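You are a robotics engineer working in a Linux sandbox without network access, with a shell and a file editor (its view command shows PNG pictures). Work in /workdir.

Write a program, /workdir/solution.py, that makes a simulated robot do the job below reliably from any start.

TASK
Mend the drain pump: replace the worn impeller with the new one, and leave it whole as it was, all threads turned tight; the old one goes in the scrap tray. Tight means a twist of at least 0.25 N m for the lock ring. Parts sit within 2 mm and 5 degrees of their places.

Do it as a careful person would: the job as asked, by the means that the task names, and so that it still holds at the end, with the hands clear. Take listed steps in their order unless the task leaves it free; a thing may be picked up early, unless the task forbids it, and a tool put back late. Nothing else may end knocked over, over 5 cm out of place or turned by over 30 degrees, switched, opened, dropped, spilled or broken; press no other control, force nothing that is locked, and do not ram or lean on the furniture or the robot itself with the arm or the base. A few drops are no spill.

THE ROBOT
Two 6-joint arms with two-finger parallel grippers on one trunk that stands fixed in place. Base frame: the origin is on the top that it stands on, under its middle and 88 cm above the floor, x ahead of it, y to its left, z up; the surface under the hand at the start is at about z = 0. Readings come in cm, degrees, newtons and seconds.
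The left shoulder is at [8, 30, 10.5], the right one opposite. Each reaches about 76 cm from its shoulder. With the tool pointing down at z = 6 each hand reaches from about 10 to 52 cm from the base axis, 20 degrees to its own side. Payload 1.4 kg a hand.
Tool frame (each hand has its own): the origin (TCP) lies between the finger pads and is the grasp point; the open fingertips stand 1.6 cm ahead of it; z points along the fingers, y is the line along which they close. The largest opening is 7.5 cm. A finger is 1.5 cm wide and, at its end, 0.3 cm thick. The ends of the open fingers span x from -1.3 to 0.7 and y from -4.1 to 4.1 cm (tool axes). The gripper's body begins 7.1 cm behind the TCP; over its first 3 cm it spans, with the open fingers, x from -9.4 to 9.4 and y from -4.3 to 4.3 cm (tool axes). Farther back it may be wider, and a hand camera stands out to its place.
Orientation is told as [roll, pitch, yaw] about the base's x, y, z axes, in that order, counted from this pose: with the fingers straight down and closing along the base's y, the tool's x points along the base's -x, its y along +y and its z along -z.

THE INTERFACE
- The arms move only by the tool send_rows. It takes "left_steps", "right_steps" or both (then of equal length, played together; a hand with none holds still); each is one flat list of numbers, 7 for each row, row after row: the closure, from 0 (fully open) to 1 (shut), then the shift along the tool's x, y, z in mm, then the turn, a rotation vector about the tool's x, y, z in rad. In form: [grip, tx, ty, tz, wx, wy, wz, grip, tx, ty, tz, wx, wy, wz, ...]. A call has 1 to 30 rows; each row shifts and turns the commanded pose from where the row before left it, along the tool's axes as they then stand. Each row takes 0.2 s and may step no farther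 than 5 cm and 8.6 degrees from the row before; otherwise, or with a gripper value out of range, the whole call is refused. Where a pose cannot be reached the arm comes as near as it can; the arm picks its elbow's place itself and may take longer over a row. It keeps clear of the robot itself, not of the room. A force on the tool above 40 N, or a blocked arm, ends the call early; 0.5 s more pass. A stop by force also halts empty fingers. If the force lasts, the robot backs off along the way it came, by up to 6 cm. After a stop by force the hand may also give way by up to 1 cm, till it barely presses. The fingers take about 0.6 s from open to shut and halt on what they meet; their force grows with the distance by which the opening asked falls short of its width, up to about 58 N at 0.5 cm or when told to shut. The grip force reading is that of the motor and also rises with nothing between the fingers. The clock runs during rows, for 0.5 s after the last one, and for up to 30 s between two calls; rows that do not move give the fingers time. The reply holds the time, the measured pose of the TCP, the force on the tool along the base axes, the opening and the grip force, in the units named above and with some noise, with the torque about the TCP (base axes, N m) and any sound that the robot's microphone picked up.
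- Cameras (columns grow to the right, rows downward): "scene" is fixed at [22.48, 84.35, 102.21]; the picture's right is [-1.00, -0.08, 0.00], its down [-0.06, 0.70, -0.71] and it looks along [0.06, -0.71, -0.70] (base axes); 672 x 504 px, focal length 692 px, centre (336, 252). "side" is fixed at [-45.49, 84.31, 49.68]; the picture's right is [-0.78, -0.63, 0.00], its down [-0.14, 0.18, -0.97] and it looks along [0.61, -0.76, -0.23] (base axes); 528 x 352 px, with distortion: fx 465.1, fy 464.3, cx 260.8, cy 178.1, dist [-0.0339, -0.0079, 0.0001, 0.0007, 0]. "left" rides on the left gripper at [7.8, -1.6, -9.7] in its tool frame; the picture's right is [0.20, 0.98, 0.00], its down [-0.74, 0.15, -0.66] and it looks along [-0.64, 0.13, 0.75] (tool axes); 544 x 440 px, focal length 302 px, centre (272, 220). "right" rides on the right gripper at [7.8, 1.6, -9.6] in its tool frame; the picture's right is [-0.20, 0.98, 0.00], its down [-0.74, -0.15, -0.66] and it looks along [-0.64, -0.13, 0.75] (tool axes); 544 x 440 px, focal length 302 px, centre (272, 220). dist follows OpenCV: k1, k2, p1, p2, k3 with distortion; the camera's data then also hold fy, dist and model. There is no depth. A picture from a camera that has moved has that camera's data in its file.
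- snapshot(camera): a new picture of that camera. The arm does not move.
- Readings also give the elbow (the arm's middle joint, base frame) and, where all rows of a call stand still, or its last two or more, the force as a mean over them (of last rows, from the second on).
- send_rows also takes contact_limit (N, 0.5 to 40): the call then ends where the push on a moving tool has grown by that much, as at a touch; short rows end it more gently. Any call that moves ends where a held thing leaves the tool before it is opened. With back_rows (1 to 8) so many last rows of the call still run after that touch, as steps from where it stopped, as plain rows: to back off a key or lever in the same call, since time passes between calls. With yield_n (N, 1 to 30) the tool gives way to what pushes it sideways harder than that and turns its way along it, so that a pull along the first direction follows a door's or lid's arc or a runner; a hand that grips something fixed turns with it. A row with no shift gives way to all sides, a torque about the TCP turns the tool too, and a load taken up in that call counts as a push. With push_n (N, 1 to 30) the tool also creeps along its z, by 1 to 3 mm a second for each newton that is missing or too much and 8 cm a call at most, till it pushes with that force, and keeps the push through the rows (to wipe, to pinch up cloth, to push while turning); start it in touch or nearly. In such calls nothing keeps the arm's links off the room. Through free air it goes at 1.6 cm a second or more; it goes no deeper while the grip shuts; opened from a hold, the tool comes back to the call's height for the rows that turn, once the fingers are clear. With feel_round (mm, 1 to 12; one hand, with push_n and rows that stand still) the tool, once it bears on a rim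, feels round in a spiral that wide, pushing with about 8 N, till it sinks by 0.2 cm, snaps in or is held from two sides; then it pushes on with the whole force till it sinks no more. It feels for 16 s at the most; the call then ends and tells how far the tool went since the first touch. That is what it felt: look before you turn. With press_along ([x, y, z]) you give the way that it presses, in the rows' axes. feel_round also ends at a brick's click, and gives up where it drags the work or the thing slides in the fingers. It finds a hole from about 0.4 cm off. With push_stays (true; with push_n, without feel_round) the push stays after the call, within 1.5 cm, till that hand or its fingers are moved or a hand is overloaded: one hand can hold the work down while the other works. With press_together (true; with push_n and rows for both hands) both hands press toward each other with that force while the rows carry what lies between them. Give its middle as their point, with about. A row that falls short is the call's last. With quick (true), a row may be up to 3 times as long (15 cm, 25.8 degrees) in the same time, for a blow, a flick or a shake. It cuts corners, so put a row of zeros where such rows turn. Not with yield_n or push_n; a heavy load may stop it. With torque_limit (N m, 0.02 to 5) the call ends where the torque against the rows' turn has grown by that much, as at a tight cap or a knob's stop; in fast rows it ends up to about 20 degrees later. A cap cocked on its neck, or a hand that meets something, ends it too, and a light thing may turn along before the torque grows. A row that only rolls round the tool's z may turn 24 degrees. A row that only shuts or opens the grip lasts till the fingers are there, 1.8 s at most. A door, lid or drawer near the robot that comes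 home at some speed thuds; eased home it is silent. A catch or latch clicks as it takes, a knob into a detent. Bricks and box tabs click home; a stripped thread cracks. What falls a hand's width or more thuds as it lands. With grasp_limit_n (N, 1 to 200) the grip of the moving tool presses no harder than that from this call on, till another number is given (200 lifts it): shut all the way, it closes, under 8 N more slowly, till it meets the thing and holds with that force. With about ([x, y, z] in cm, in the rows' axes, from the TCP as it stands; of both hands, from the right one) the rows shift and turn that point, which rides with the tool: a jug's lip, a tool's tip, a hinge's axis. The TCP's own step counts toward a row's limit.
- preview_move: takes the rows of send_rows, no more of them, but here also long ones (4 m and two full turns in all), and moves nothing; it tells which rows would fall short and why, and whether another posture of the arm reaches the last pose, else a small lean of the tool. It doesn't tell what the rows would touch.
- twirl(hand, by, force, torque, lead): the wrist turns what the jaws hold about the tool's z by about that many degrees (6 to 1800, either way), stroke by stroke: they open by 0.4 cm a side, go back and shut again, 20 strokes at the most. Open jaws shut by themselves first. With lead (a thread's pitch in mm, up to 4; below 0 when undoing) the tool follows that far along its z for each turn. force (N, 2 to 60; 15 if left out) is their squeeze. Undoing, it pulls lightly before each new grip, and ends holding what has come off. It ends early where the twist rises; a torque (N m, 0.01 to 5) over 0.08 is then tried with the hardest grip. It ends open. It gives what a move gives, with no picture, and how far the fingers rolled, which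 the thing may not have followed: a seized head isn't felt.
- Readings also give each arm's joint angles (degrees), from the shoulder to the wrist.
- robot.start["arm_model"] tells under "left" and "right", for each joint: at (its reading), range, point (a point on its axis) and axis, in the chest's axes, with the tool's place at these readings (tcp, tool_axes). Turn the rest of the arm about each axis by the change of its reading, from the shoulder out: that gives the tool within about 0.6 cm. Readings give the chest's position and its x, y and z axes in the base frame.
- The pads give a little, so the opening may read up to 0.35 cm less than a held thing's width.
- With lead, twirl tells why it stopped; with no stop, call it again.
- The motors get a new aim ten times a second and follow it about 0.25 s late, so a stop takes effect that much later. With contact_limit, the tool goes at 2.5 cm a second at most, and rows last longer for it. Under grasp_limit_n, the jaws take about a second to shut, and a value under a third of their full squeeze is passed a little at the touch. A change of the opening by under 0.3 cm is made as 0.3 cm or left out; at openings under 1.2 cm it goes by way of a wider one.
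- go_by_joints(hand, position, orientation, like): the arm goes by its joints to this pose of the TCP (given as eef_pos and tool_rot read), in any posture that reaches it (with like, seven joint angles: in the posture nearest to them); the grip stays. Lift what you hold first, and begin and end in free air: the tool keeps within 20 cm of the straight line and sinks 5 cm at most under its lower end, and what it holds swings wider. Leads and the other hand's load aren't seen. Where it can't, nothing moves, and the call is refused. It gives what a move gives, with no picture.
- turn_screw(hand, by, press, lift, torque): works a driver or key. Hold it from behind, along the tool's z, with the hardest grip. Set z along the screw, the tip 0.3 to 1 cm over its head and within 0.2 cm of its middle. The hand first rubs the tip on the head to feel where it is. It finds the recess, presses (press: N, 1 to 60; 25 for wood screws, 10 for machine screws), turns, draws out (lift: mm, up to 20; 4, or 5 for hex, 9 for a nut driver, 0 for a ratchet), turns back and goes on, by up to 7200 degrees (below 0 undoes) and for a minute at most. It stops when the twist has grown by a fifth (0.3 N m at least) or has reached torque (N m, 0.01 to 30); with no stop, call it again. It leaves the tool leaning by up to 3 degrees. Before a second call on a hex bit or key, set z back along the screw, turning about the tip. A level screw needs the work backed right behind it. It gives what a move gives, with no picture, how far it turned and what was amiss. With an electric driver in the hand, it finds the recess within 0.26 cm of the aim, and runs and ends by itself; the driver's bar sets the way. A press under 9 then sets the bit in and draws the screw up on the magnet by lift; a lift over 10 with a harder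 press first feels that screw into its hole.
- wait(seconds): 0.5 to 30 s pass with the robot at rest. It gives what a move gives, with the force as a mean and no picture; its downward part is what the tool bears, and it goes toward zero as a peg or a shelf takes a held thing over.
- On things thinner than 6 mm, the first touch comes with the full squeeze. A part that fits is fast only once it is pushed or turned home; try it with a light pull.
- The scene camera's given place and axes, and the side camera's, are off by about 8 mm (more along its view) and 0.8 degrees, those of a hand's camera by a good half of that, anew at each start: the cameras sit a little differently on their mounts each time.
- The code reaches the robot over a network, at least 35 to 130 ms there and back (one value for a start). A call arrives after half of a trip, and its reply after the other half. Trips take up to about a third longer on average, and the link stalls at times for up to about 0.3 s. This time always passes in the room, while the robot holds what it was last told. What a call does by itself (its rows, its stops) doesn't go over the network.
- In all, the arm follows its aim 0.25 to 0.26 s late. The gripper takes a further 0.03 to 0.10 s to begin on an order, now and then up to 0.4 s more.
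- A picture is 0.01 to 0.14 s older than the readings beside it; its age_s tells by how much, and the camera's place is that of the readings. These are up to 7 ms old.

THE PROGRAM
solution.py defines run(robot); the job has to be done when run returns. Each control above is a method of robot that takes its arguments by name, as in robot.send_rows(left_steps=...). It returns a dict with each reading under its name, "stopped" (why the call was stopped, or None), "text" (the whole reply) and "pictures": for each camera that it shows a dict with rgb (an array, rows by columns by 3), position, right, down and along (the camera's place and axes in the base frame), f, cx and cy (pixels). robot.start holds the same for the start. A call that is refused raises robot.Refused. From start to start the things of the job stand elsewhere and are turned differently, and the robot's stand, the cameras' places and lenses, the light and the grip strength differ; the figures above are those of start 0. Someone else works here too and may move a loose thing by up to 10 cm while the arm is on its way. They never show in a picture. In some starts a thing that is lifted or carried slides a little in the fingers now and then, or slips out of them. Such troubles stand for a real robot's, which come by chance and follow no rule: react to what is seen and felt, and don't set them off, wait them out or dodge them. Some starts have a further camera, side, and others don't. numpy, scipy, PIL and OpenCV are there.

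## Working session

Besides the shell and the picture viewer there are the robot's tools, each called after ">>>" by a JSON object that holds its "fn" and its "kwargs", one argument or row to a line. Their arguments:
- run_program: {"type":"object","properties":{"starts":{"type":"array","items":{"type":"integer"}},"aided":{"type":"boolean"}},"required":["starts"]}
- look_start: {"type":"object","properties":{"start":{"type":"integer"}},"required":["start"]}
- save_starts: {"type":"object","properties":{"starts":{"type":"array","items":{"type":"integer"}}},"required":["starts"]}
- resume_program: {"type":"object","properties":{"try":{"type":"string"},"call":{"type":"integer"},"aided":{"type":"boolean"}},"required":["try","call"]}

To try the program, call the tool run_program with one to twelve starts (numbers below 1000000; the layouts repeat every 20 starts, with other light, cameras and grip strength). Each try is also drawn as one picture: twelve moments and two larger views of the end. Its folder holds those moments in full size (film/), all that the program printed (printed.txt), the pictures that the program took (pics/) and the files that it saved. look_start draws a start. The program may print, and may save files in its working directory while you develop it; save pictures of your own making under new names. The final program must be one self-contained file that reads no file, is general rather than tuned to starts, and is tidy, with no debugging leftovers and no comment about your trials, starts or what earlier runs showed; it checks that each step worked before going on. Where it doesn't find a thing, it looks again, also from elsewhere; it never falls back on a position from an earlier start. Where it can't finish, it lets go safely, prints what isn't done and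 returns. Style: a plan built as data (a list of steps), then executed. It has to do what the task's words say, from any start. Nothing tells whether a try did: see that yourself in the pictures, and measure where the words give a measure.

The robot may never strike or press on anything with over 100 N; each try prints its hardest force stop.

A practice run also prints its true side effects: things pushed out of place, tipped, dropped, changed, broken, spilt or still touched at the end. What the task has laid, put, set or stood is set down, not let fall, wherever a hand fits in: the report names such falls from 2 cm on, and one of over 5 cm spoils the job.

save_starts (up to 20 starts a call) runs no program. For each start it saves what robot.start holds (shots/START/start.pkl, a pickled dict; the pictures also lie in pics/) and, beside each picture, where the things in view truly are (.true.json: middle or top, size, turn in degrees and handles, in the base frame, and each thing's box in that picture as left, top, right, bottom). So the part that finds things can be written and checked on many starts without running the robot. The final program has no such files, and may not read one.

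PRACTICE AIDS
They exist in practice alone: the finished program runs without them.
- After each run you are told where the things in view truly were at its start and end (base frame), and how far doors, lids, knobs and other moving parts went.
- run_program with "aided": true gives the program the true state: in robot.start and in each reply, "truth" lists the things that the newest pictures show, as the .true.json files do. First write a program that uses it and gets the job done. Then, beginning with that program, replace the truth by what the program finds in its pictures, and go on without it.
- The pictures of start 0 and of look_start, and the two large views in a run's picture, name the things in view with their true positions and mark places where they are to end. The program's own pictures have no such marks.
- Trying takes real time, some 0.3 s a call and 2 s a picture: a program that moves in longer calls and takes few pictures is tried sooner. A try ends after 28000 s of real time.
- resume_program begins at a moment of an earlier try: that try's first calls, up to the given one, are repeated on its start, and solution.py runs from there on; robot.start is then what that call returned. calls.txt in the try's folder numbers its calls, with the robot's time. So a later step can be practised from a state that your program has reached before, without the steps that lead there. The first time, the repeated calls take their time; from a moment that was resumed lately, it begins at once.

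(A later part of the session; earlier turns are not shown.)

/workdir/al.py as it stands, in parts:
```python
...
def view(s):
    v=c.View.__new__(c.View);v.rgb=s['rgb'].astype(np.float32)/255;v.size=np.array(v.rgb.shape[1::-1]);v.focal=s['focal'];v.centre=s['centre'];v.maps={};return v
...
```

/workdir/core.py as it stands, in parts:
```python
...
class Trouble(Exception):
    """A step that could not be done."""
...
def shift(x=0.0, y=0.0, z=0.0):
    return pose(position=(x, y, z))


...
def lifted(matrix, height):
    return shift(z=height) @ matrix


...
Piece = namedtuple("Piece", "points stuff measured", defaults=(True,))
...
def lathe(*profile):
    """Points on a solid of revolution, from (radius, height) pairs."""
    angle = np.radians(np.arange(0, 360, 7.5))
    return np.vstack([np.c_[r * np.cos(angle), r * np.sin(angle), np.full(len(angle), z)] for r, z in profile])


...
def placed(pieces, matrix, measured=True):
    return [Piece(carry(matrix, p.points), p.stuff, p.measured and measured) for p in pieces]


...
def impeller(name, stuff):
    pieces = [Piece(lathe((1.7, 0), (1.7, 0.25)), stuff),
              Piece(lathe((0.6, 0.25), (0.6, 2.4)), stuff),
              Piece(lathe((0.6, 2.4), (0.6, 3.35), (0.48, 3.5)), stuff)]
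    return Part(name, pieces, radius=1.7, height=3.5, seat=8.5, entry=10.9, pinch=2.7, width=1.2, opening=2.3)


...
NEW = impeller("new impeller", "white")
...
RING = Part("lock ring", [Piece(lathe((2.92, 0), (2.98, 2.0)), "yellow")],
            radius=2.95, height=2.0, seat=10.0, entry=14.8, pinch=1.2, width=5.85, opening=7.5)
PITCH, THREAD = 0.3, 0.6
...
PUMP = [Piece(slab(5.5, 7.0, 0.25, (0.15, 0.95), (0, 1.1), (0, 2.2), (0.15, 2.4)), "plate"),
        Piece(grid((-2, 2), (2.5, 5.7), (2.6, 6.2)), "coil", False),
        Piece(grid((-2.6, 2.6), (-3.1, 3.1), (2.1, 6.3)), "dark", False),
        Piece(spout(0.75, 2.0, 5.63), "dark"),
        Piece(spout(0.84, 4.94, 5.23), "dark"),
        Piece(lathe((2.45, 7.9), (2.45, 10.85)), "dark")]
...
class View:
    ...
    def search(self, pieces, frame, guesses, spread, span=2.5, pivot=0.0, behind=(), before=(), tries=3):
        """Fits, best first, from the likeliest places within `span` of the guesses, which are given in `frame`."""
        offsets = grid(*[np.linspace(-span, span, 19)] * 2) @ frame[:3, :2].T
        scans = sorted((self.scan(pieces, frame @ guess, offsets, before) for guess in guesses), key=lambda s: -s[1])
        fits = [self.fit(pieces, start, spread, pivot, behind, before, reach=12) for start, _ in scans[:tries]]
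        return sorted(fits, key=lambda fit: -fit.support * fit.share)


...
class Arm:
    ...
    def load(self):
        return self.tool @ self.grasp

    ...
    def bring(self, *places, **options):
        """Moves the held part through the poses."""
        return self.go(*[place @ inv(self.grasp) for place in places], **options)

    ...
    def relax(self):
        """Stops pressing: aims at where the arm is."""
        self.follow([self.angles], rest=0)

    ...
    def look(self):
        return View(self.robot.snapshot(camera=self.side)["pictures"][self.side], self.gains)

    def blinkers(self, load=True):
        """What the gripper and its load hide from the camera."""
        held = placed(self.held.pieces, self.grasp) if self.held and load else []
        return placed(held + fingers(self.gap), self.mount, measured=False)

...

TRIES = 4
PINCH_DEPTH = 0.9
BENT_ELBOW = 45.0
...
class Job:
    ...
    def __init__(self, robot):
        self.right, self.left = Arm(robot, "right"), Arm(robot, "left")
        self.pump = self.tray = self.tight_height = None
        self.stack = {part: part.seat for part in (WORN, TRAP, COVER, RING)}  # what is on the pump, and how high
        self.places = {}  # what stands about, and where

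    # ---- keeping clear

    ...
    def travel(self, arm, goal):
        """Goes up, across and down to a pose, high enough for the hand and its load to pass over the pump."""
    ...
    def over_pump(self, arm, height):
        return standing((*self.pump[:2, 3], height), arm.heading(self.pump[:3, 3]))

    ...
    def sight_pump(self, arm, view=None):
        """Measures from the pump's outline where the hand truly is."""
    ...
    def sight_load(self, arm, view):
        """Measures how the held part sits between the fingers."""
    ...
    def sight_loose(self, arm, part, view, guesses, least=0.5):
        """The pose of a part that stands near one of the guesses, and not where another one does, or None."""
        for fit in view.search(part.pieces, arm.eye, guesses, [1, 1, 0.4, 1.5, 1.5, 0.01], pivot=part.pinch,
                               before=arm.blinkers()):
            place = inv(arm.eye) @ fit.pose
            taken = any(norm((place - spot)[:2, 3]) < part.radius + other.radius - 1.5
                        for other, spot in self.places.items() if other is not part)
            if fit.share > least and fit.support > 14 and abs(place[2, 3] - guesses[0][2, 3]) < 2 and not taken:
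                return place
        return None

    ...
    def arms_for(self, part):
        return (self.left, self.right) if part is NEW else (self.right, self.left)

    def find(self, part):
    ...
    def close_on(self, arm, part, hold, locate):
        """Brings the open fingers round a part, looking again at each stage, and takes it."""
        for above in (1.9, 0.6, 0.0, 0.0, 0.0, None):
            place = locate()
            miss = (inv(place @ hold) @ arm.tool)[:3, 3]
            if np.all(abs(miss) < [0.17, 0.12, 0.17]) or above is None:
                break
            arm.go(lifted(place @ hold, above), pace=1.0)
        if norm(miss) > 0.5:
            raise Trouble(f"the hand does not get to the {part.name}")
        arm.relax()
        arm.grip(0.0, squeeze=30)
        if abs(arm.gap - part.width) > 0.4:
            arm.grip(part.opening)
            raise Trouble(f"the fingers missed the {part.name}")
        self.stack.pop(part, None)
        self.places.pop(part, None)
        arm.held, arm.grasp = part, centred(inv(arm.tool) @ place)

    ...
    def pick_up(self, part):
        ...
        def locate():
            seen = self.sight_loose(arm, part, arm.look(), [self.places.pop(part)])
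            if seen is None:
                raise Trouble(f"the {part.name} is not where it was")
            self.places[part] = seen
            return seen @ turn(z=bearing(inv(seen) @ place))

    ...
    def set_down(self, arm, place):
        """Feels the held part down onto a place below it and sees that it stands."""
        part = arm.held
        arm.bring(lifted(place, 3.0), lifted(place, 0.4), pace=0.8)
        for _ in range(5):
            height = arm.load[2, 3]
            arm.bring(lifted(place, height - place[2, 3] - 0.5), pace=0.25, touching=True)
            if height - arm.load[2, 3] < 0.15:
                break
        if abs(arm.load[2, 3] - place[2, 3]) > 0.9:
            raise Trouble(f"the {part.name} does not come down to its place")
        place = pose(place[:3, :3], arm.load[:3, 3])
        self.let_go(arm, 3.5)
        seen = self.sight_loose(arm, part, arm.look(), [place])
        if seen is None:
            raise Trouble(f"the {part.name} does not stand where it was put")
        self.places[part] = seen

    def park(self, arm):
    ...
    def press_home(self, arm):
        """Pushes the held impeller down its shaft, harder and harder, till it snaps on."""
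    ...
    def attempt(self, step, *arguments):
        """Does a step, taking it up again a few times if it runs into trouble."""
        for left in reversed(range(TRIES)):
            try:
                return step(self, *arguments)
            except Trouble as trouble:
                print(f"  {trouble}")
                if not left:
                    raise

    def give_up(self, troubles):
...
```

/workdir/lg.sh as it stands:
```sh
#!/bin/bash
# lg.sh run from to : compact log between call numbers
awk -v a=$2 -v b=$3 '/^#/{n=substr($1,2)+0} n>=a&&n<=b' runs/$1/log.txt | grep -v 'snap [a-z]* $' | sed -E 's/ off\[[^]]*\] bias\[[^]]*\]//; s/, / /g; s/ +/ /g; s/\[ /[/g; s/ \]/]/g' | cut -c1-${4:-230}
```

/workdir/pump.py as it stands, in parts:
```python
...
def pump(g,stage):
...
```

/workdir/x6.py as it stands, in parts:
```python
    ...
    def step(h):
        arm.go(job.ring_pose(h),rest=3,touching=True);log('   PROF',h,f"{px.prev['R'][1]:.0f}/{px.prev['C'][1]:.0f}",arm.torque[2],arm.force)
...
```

```bash
cd /workdir && grep -n '^==' runs/034_start1040/log.txt | cut -c1-60; ./lg.sh 034_start1040 176 232 200 | grep -v -E 'File|\^|snap (left|right)$' | cut -c1-190
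```

```text
1:== 0 find the pump 0s [ 0.   -0.15  0.   -0.15  0.    0.  
4:== 1 find the scrap tray 6s [ 0.14  0.    0.07 -0.1   0.32
8:== 2 measure the left hand against the pump 11s [ 0.23 -0.
13:== 3 find the new impeller 20s [ 0.2  -0.13  0.05 -0.39  
17:== 4 undo the lock ring 24s [ 0.2  -0.13  0.05 -0.39  0.3
102:== 5 set the lock ring aside 339s [ 0.    0.05 -0.34  0.
133:== 6 set the inlet cover aside 394s [ 0.06 -0.22 -0.14 -
171:== 7 set the coin trap aside 452s [ 0.15 -0.19 -0.07 -0.
204:== 8 put the worn impeller in the scrap tray 500s [ 0.1 
242:== 9 fit the new impeller 556s [ 0.   -0.29 -0.2  -0.06 
#176 t284 l pick_up/bring/go n2 p[30.93 12.73 4.98] F[-0.7 -0.8 -1.1] T[-0.07 -0.05 0.04] g1.18/23.6 N[31.3 12.8 3.3]y-76t1 
#177 t289 l lower_onto_pump/travel/go n20 p[31.51 -9.87 16.42] F[-1.3 2.8 -1.9] T[-0.02 0.0 0.08] g1.18/23.7 N[31.8 -10.0 14.4]y-131t1 
 sight_pump sup126 sh0.95 tcp[-0.48 0.37 16.26]
 sight_load sup41 sh0.58 grasp[1.27 -0.01 3.2] pitch-24.8 at[-0.36 0.23 12.82] ax[-0.2 -0.4]
#179 t291 l lower_onto_pump/bring/go n4 p[31.66 -9.83 15.39] F[-1.4 -0.2 0.7] T[0.07 -0.03 -0.03] g1.18/24.3 N[31.7 -10.1 13.4]y-131t2 
 sight_pump sup142 sh0.92 tcp[-0.49 0.2 15.14]
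 sight_load sup43 sh0.60 grasp[1.28 -0.02 3.19] pitch-25.0 at[-0.43 0.09 11.71] ax[0.7 -0.9]
#181 t292 l lower_onto_pump/bring/go n4 p[31.95 -9.75 14.53] F[2.4 -5.1 1.7] T[0.03 0.04 -0.01] g1.18/23.8 N[31.9 -10.1 12.4]y-130t2 
#182 snap left N[32.0 -10.1 12.3]y-130t2
 sight_pump sup147 sh0.82 tcp[-0.22 0.18 14.15]
 sight_load sup40 sh0.57 grasp[1.26 -0.01 3.18] pitch-24.9 at[-0.16 0.07 10.73] ax[0.8 -1.]
#183 t294 l lower_onto_pump/bring/go n4 p[32.01 -9.78 14.46] F[1.2 -2.0 0.6] T[-0.02 0.01 -0.01] g1.18/24.2 
 sight_pump sup150 sh0.83 tcp[-0.15 0.2 14.1]
 sight_load sup40 sh0.56 grasp[1.23 -0.01 3.23] pitch-24.8 at[-0.06 0.06 10.65] ax[0.6 -1.]
#185 t295 l lower_onto_pump/bring/go n4 p[31.99 -9.83 14.35] F[1.9 -1.3 0.2] T[0.05 0.01 0.03] g1.18/23.9 N[32.1 -10.1 12.2]y-130t2 
 sight_pump sup148 sh0.82 tcp[-0.12 0.17 13.99]
 sight_load sup39 sh0.58 grasp[1.15 -0.03 2.87] pitch-17.3 at[-0.08 0.07 10.91] ax[-3.8 5.3]
#187 t297 l lower_onto_pump/bring/go n5 p[32.12 -10.06 15.27] F[-2.9 3.8 -2.1] T[-0.02 -0.04 0.02] g1.18/28.5 N[32.1 -10.2 13.2]y-130t7 
 sight_pump sup145 sh0.90 tcp[0.08 -0.09 14.96]
 sight_load sup49 sh0.72 grasp[1.21 -0.03 2.99] pitch-17.8 at[-0.06 0.09 11.74] ax[-0.4 -0.]
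#189 t299 l lower_onto_pump/bring/go n4 p[32.18 -10.09 14.75] F[1.9 -3.0 0.9] T[0.07 -0.01 -0.08] g1.18/28.2 N[32.1 -10.2 12.6]y-130t8 
 sight_pump sup156 sh0.84 tcp[0.1 -0.12 14.37]
 sight_load sup51 sh0.75 grasp[1.19 -0.03 3.04] pitch-17.9 at[-0.04 0.05 11.11] ax[0. -0.4]
#191 t303 l lower_onto_pump/bring/go n15 p[32.12 -10.03 12.61] F[1.9 -5.4 5.3] T[0.04 0.02 0.02] g1.18/28.5 N[32.1 -10.1 10.5]y-130t7 
 sight_pump sup181 sh0.86 tcp[0.06 -0.03 12.26]
!! a pose is out of the left arm's reach
#193 t308 l carry_over/travel/go n15 p[30.78 6.57 9.17] F[-0.3 -0.5 1.3] T[0.06 0.06 0.02] g1.18/28.4 N[30.9 6.5 7.4]y-115t6 
 sight_load sup45 sh0.66 grasp[1.15 -0.03 3.04] pitch-18.1 at[-1.62 16.72 5.58] ax[0.1 -0.3]
 sight_loose lock ring None sup0 sh0.00
 sight_loose inlet cover [24.24 3.9 0.46] ax[0.5 0.3] sup100 sh0.83
 sight_loose coin trap None sup0 sh0.00
 sight_loose worn impeller None sup17 sh0.24
 sight_tray False [39.32 -27.98 0.71] ax[1.1 0.4] sup8 sh0.05
#195 t311 l set_down/bring/go n9 p[30.79 6.73 4.94] F[-1.2 -0.6 1.3] T[0.06 0.04 0.0] g1.18/28.4 N[31.0 6.7 3.2]y-115t6 
#196 t313 l set_down/bring/go n5 p[30.73 6.79 4.59] F[-0.8 -0.5 2.1] T[0.06 0.05 0.04] g1.18/28.2 N[31.0 6.8 2.8]y-115t6 
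#197 t314 l set_down/bring/go n5 p[30.75 6.81 4.55] F[-1.0 0.5 5.4] T[-0.02 -0.02 -0.01] g1.18/28.0 
#198 t315 l set_down/let_go/relax n1 p[30.78 6.82 4.6] F[-1.2 0.4 -1.0] T[-0.03 -0.04 0.05] g1.18/28.4 
#199 t317 l grip n3 p[30.8 6.84 4.57] F[-1.1 0.5 0.2] T[-0.07 -0.01 0.01] g2.3/0.1 N[30.8 6.9 2.7]y-115t0 
#200 t318 l set_down/let_go/go n5 p[30.76 6.86 7.88] F[0.3 0.1 -2.8] T[-0.07 0.01 0.0] g2.3/0.1 
 sight_loose new impeller [30.9 9.13 0.71] ax[-0.3 -0.1] sup57 sh0.68
 best_grasp left swing0 tilt25
#202 t322 l pick_up/travel/go n14 p[30.54 6.93 9.92] F[0.7 -0.1 1.5] T[0.03 0.03 -0.06] g4.0/0.2 
 sight_loose new impeller [30.78 9.13 0.63] ax[-0.7 -0.7] sup61 sh0.72
#204 t324 l pick_up/close_on/go n6 p[30.38 6.93 6.75] F[0.8 1.3 1.8] T[0.01 0.04 -0.02] g4.0/0.1 
 sight_loose new impeller [30.81 9.06 0.58] ax[-0.6 0.2] sup56 sh0.61
#206 t326 l pick_up/close_on/go n4 p[30.44 6.97 5.33] F[0.2 0.0 1.3] T[0.03 0.01 -0.01] g4.0/0.0 
 sight_loose new impeller [30.93 9.1 0.58] ax[-1.1 -0.1] sup63 sh0.65
#208 t327 l pick_up/close_on/go n3 p[30.3 7.02 4.55] F[-1.1 1.6 2.0] T[0.0 0.08 -0.05] g4.0/0.1 
 sight_loose new impeller [30.88 8.98 0.56] ax[-1.3 -0.6] sup62 sh0.63
#210 t328 l pick_up/close_on/relax n1 p[30.27 7.02 4.44] F[1.7 -0.2 -0.7] T[0.01 0.02 -0.02] g4.0/0.1 
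#211 t330 l grip n3 p[30.26 7.01 4.45] F[1.1 -0.4 -0.2] T[-0.01 0.01 -0.01] g1.22/22.8 
#212 t331 l pick_up/bring/go n2 p[30.25 7.07 5.35] F[0.6 -1.0 -1.6] T[-0.06 -0.05 -0.02] g1.22/23.5 N[30.8 6.9 3.5]y-115t0 
#213 t335 l lower_onto_pump/travel/go n16 p[31.85 -9.5 17.13] F[-2.2 4.1 -2.8] T[-0.04 -0.01 0.05] g1.18/28.7 N[32.2 -9.8 15.1]y-130t1 
 sight_pump sup123 sh0.97 tcp[-0.06 0.66 16.95]
 sight_load sup41 sh0.60 grasp[1.09 -0.02 3.33] pitch-25.3 at[0.18 0.28 13.47] ax[0.2 0.2]
#215 t337 l lower_onto_pump/bring/go n4 p[31.85 -9.81 15.72] F[1.7 -3.7 0.8] T[0.0 0.08 0.01] g1.18/28.7 N[32.2 -10.1 13.6]y-131t1 
 sight_pump sup131 sh0.93 tcp[-0.23 0.39 15.46]
 sight_load sup42 sh0.61 grasp[1.13 -0.03 3.27] pitch-25.7 at[-0.01 0.08 12.02] ax[-0. -0.4]
#217 t338 l lower_onto_pump/bring/go n4 p[32.14 -9.89 15.02] F[2.3 -4.5 2.0] T[0.07 0.04 0.04] g1.18/28.3 N[32.4 -10.3 12.9]y-131t1 
 sight_pump sup135 sh0.92 tcp[-0.13 0.3 14.78]
 sight_load sup43 sh0.62 grasp[1.14 -0.04 3.25] pitch-25.7 at[0.11 0. 11.36] ax[-0.5 -0.4]
#219 t340 l lower_onto_pump/bring/go n4 p[32.07 -10.0 15.04] F[1.9 -3.3 2.3] T[0.1 -0.01 -0.03] g1.18/29.0 N[32.2 -10.4 12.9]y-132t1 
 sight_pump sup134 sh0.92 tcp[-0.26 0.18 14.82]
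 sight_load sup43 sh0.63 grasp[1.14 -0.04 3.25] pitch-25.8 at[-0.04 -0.15 11.4] ax[-0.2 0.]
#221 t341 l lower_onto_pump/bring/go n4 p[32.1 -10.0 14.97] F[2.9 -2.9 1.2] T[0.06 -0.03 0.0] g1.18/28.6 N[32.3 -10.4 12.9]y-131t1 
 sight_pump sup132 sh0.90 tcp[-0.24 0.18 14.77]
 sight_load sup43 sh0.62 grasp[1.15 -0.04 3.22] pitch-25.8 at[-0.04 -0.13 11.37] ax[-0.1 0.]
#223 t343 l lower_onto_pump/bring/go n4 p[32.16 -9.94 14.94] F[2.2 -3.7 2.3] T[0.09 0.01 0.01] g1.18/29.2 N[32.3 -10.4 12.8]y-131t1 
 sight_pump sup134 sh0.91 tcp[-0.18 0.2 14.73]
 sight_load sup44 sh0.63 grasp[1.14 -0.04 3.23] pitch-25.7 at[0.03 -0.11 11.32] ax[-0.2 0.1]
#225 t344 l lower_onto_pump/bring/go n4 p[32.16 -9.92 14.93] F[2.9 -2.9 1.8] T[0.05 0.0 0.06] g1.18/28.7 
 sight_pump sup129 sh0.88 tcp[-0.19 0.25 14.72]
 sight_load sup43 sh0.63 grasp[1.14 -0.04 3.24] pitch-25.6 at[0.03 -0.08 11.31] ax[-0.3 0.2]
#227 t346 l lower_onto_pump/bring/go n4 p[32.11 -9.9 14.69] F[0.6 -2.8 4.5] T[0.01 -0.02 -0.01] g1.18/28.5 N[32.3 -10.3 12.7]y-131t1 
 sight_pump sup137 sh0.90 tcp[-0.19 0.27 14.55]
 sight_load sup41 sh0.60 grasp[1.13 -0.03 3.25] pitch-25.7 at[0.02 -0.06 11.13] ax[-0.1 0.]
#229 t350 l lower_onto_pump/bring/go n15 p[32.03 -9.8 14.53] F[-0.1 -0.5 9.6] T[0.08 -0.05 0.07] g1.18/28.6 N[32.3 -10.3 12.6]y-131t2 
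 sight_pump sup100 sh0.81 tcp[-0.32 0.43 14.45]
#231 t351 l lower_onto_pump/bring/go n5 p[32.01 -9.69 16.07] F[-2.9 5.0 -3.8] T[-0.04 -0.02 0.03] g1.18/28.3 N[32.2 -10.1 14.1]y-131t1 
!! the new impeller does not go home
#232 t353 l lower_onto_pump/travel/go n6 p[32.0 -9.77 16.52] F[-2.9 4.7 -3.5] T[-0.02 -0.06 -0.01] g1.18/28.8 N[32.2 -10.2 14.5]y-131t1 
```

```bash
cd /workdir && python - <<'EOF'
s=open('core.py').read()
def rep(a,b,n=1):
    global s
    assert s.count(a)==n,(a,s.count(a))
    s=s.replace(a,b)
rep('''Piece(lathe((1.7, 0), (1.7, 0.25)), stuff)''','''Piece(lathe((1.725, 0), (1.725, 0.25)), stuff)''')
rep('''TRIES = 4
''','''TRIES = 5
NUDGES = (0.0, 0.0, 0.2, -0.2, 0.0)  # how far beyond the pump's axis each try aims; a picture tells depth least well
''')
rep('''        self.places = {}  # what stands about, and where
''','''        self.places = {}  # what stands about, and where
        self.setbacks = 0  # how often the present step has run into trouble
''')
rep('''        for fit in view.search(part.pieces, arm.eye, guesses, [1, 1, 0.4, 1.5, 1.5, 0.01], pivot=part.pinch,
                               before=arm.blinkers()):
''','''        before = placed(PUMP[1:], arm.eye @ self.pump, measured=False) + arm.blinkers()
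        for fit in view.search(part.pieces, arm.eye, guesses, [1, 1, 0.4, 1.5, 1.5, 0.01], pivot=part.pinch,
                               before=before):
''')
rep('''        return (self.left, self.right) if part is NEW else (self.right, self.left)
''','''        """The arms in the order in which they are to try for a part. After two setbacks the other one goes first."""
        return (self.left, self.right) if (part is NEW) != (self.setbacks in (2, 3)) else (self.right, self.left)
''')
rep('''        if norm(miss) > 0.5:
            raise Trouble(f"the hand does not get to the {part.name}")
        arm.relax()
''','''        if norm(miss) > 0.5:
            raise Trouble(f"the hand does not get to the {part.name}")
        self.places.pop(part, None)
        arm.relax()
''')
rep('''        self.stack.pop(part, None)
        self.places.pop(part, None)
''','''        self.stack.pop(part, None)
''')
rep('''arm.look(), [self.places.pop(part)])''','''arm.look(), [self.places.pop(part)], least=0.38)''')
rep('''        seen = self.sight_loose(arm, part, arm.look(), [place])
''','''        seen = self.sight_loose(arm, part, arm.look(), [place], least=0.38)
''')
rep('''        part = arm.held
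        seat = part.seat + THREAD * (part is RING)
        self.travel(arm, self.over_pump(arm, part.entry + 2.0) @ inv(arm.grasp))
        self.sight_load(arm, self.sight_pump(arm))
        for above in (1.3, 0.8, 0.5, 0.4, 0.35, 0.3, 0.25):
            arm.bring(self.over_pump(arm, part.entry + above), rest=3)
            self.sight_load(arm, self.sight_pump(arm))
            if above < 0.8 and norm(arm.load[:2, 3] - self.pump[:2, 3]) < 0.08:
                break
        arm.bring(self.over_pump(arm, seat - 0.15), pace=0.25, rest=3, touching=True)
        snapped = "snap" in arm.text
        self.sight_pump(arm)
        if arm.load[2, 3] > seat + 0.5 or part is NEW and not (snapped or self.press_home(arm)):
            arm.bring(self.over_pump(arm, part.entry + 1.5), pace=0.6)
            raise Trouble(f"the {part.name} does not go home")
''','''        part, axis = arm.held, self.over_pump(arm, 0.0) @ shift(NUDGES[self.setbacks])
        seat = part.seat + THREAD * (part is RING)
        self.travel(arm, lifted(axis, part.entry + 2.0) @ inv(arm.grasp))
        self.sight_load(arm, self.sight_pump(arm))
        for above in (1.3, 0.8, 0.5, 0.4, 0.35, 0.3, 0.25):
            arm.bring(lifted(axis, part.entry + above), rest=3)
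            self.sight_load(arm, self.sight_pump(arm))
            if above < 0.8 and norm((arm.load - axis)[:2, 3]) < 0.08:
                break
        arm.bring(lifted(axis, seat - 0.15), pace=0.25, rest=3, touching=True)
        snapped = "snap" in arm.text
        self.sight_pump(arm)
        if part is NEW:
            home = snapped or arm.load[2, 3] < seat + 1.0 and self.press_home(arm)
        else:
            home = arm.load[2, 3] < seat + 0.5
        if not home:
            arm.bring(lifted(axis, part.entry + 1.5), pace=0.6)
            raise Trouble(f"the {part.name} does not go home")
''')
rep('''        for left in reversed(range(TRIES)):
            try:
                return step(self, *arguments)
            except Trouble as trouble:
                print(f"  {trouble}")
                if not left:
                    raise
''','''        for self.setbacks in range(TRIES):
            try:
                return step(self, *arguments)
            except Trouble as trouble:
                print(f"  {trouble}")
        raise Trouble("too many setbacks")
''')
open('core.py','w').write(s)
EOF
grep -n "arms_for" core.py; awk 'length>120' core.py; cat solution.py; cat devcfg.json
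```

```text
684:        for (rank, arm), lean in itertools.product(enumerate(self.arms_for(part)), (0, 10, -10, -20)):
831:    def arms_for(self, part):
839:        for arm in self.arms_for(part):
import sys;sys.path.insert(0,'/workdir')
for m in('dev','core'): sys.modules.pop(m,None)
from dev import run
{}
```

```bash
cd /workdir && python - <<'EOF'
s=open('core.py').read()
s=s.replace('''        for self.setbacks in range(TRIES):
            try:
''','''        for setbacks in range(TRIES):
            self.setbacks = setbacks
            try:
''')
open('core.py','w').write(s)
EOF
python -c "import core"
```

```text
(no output)
```

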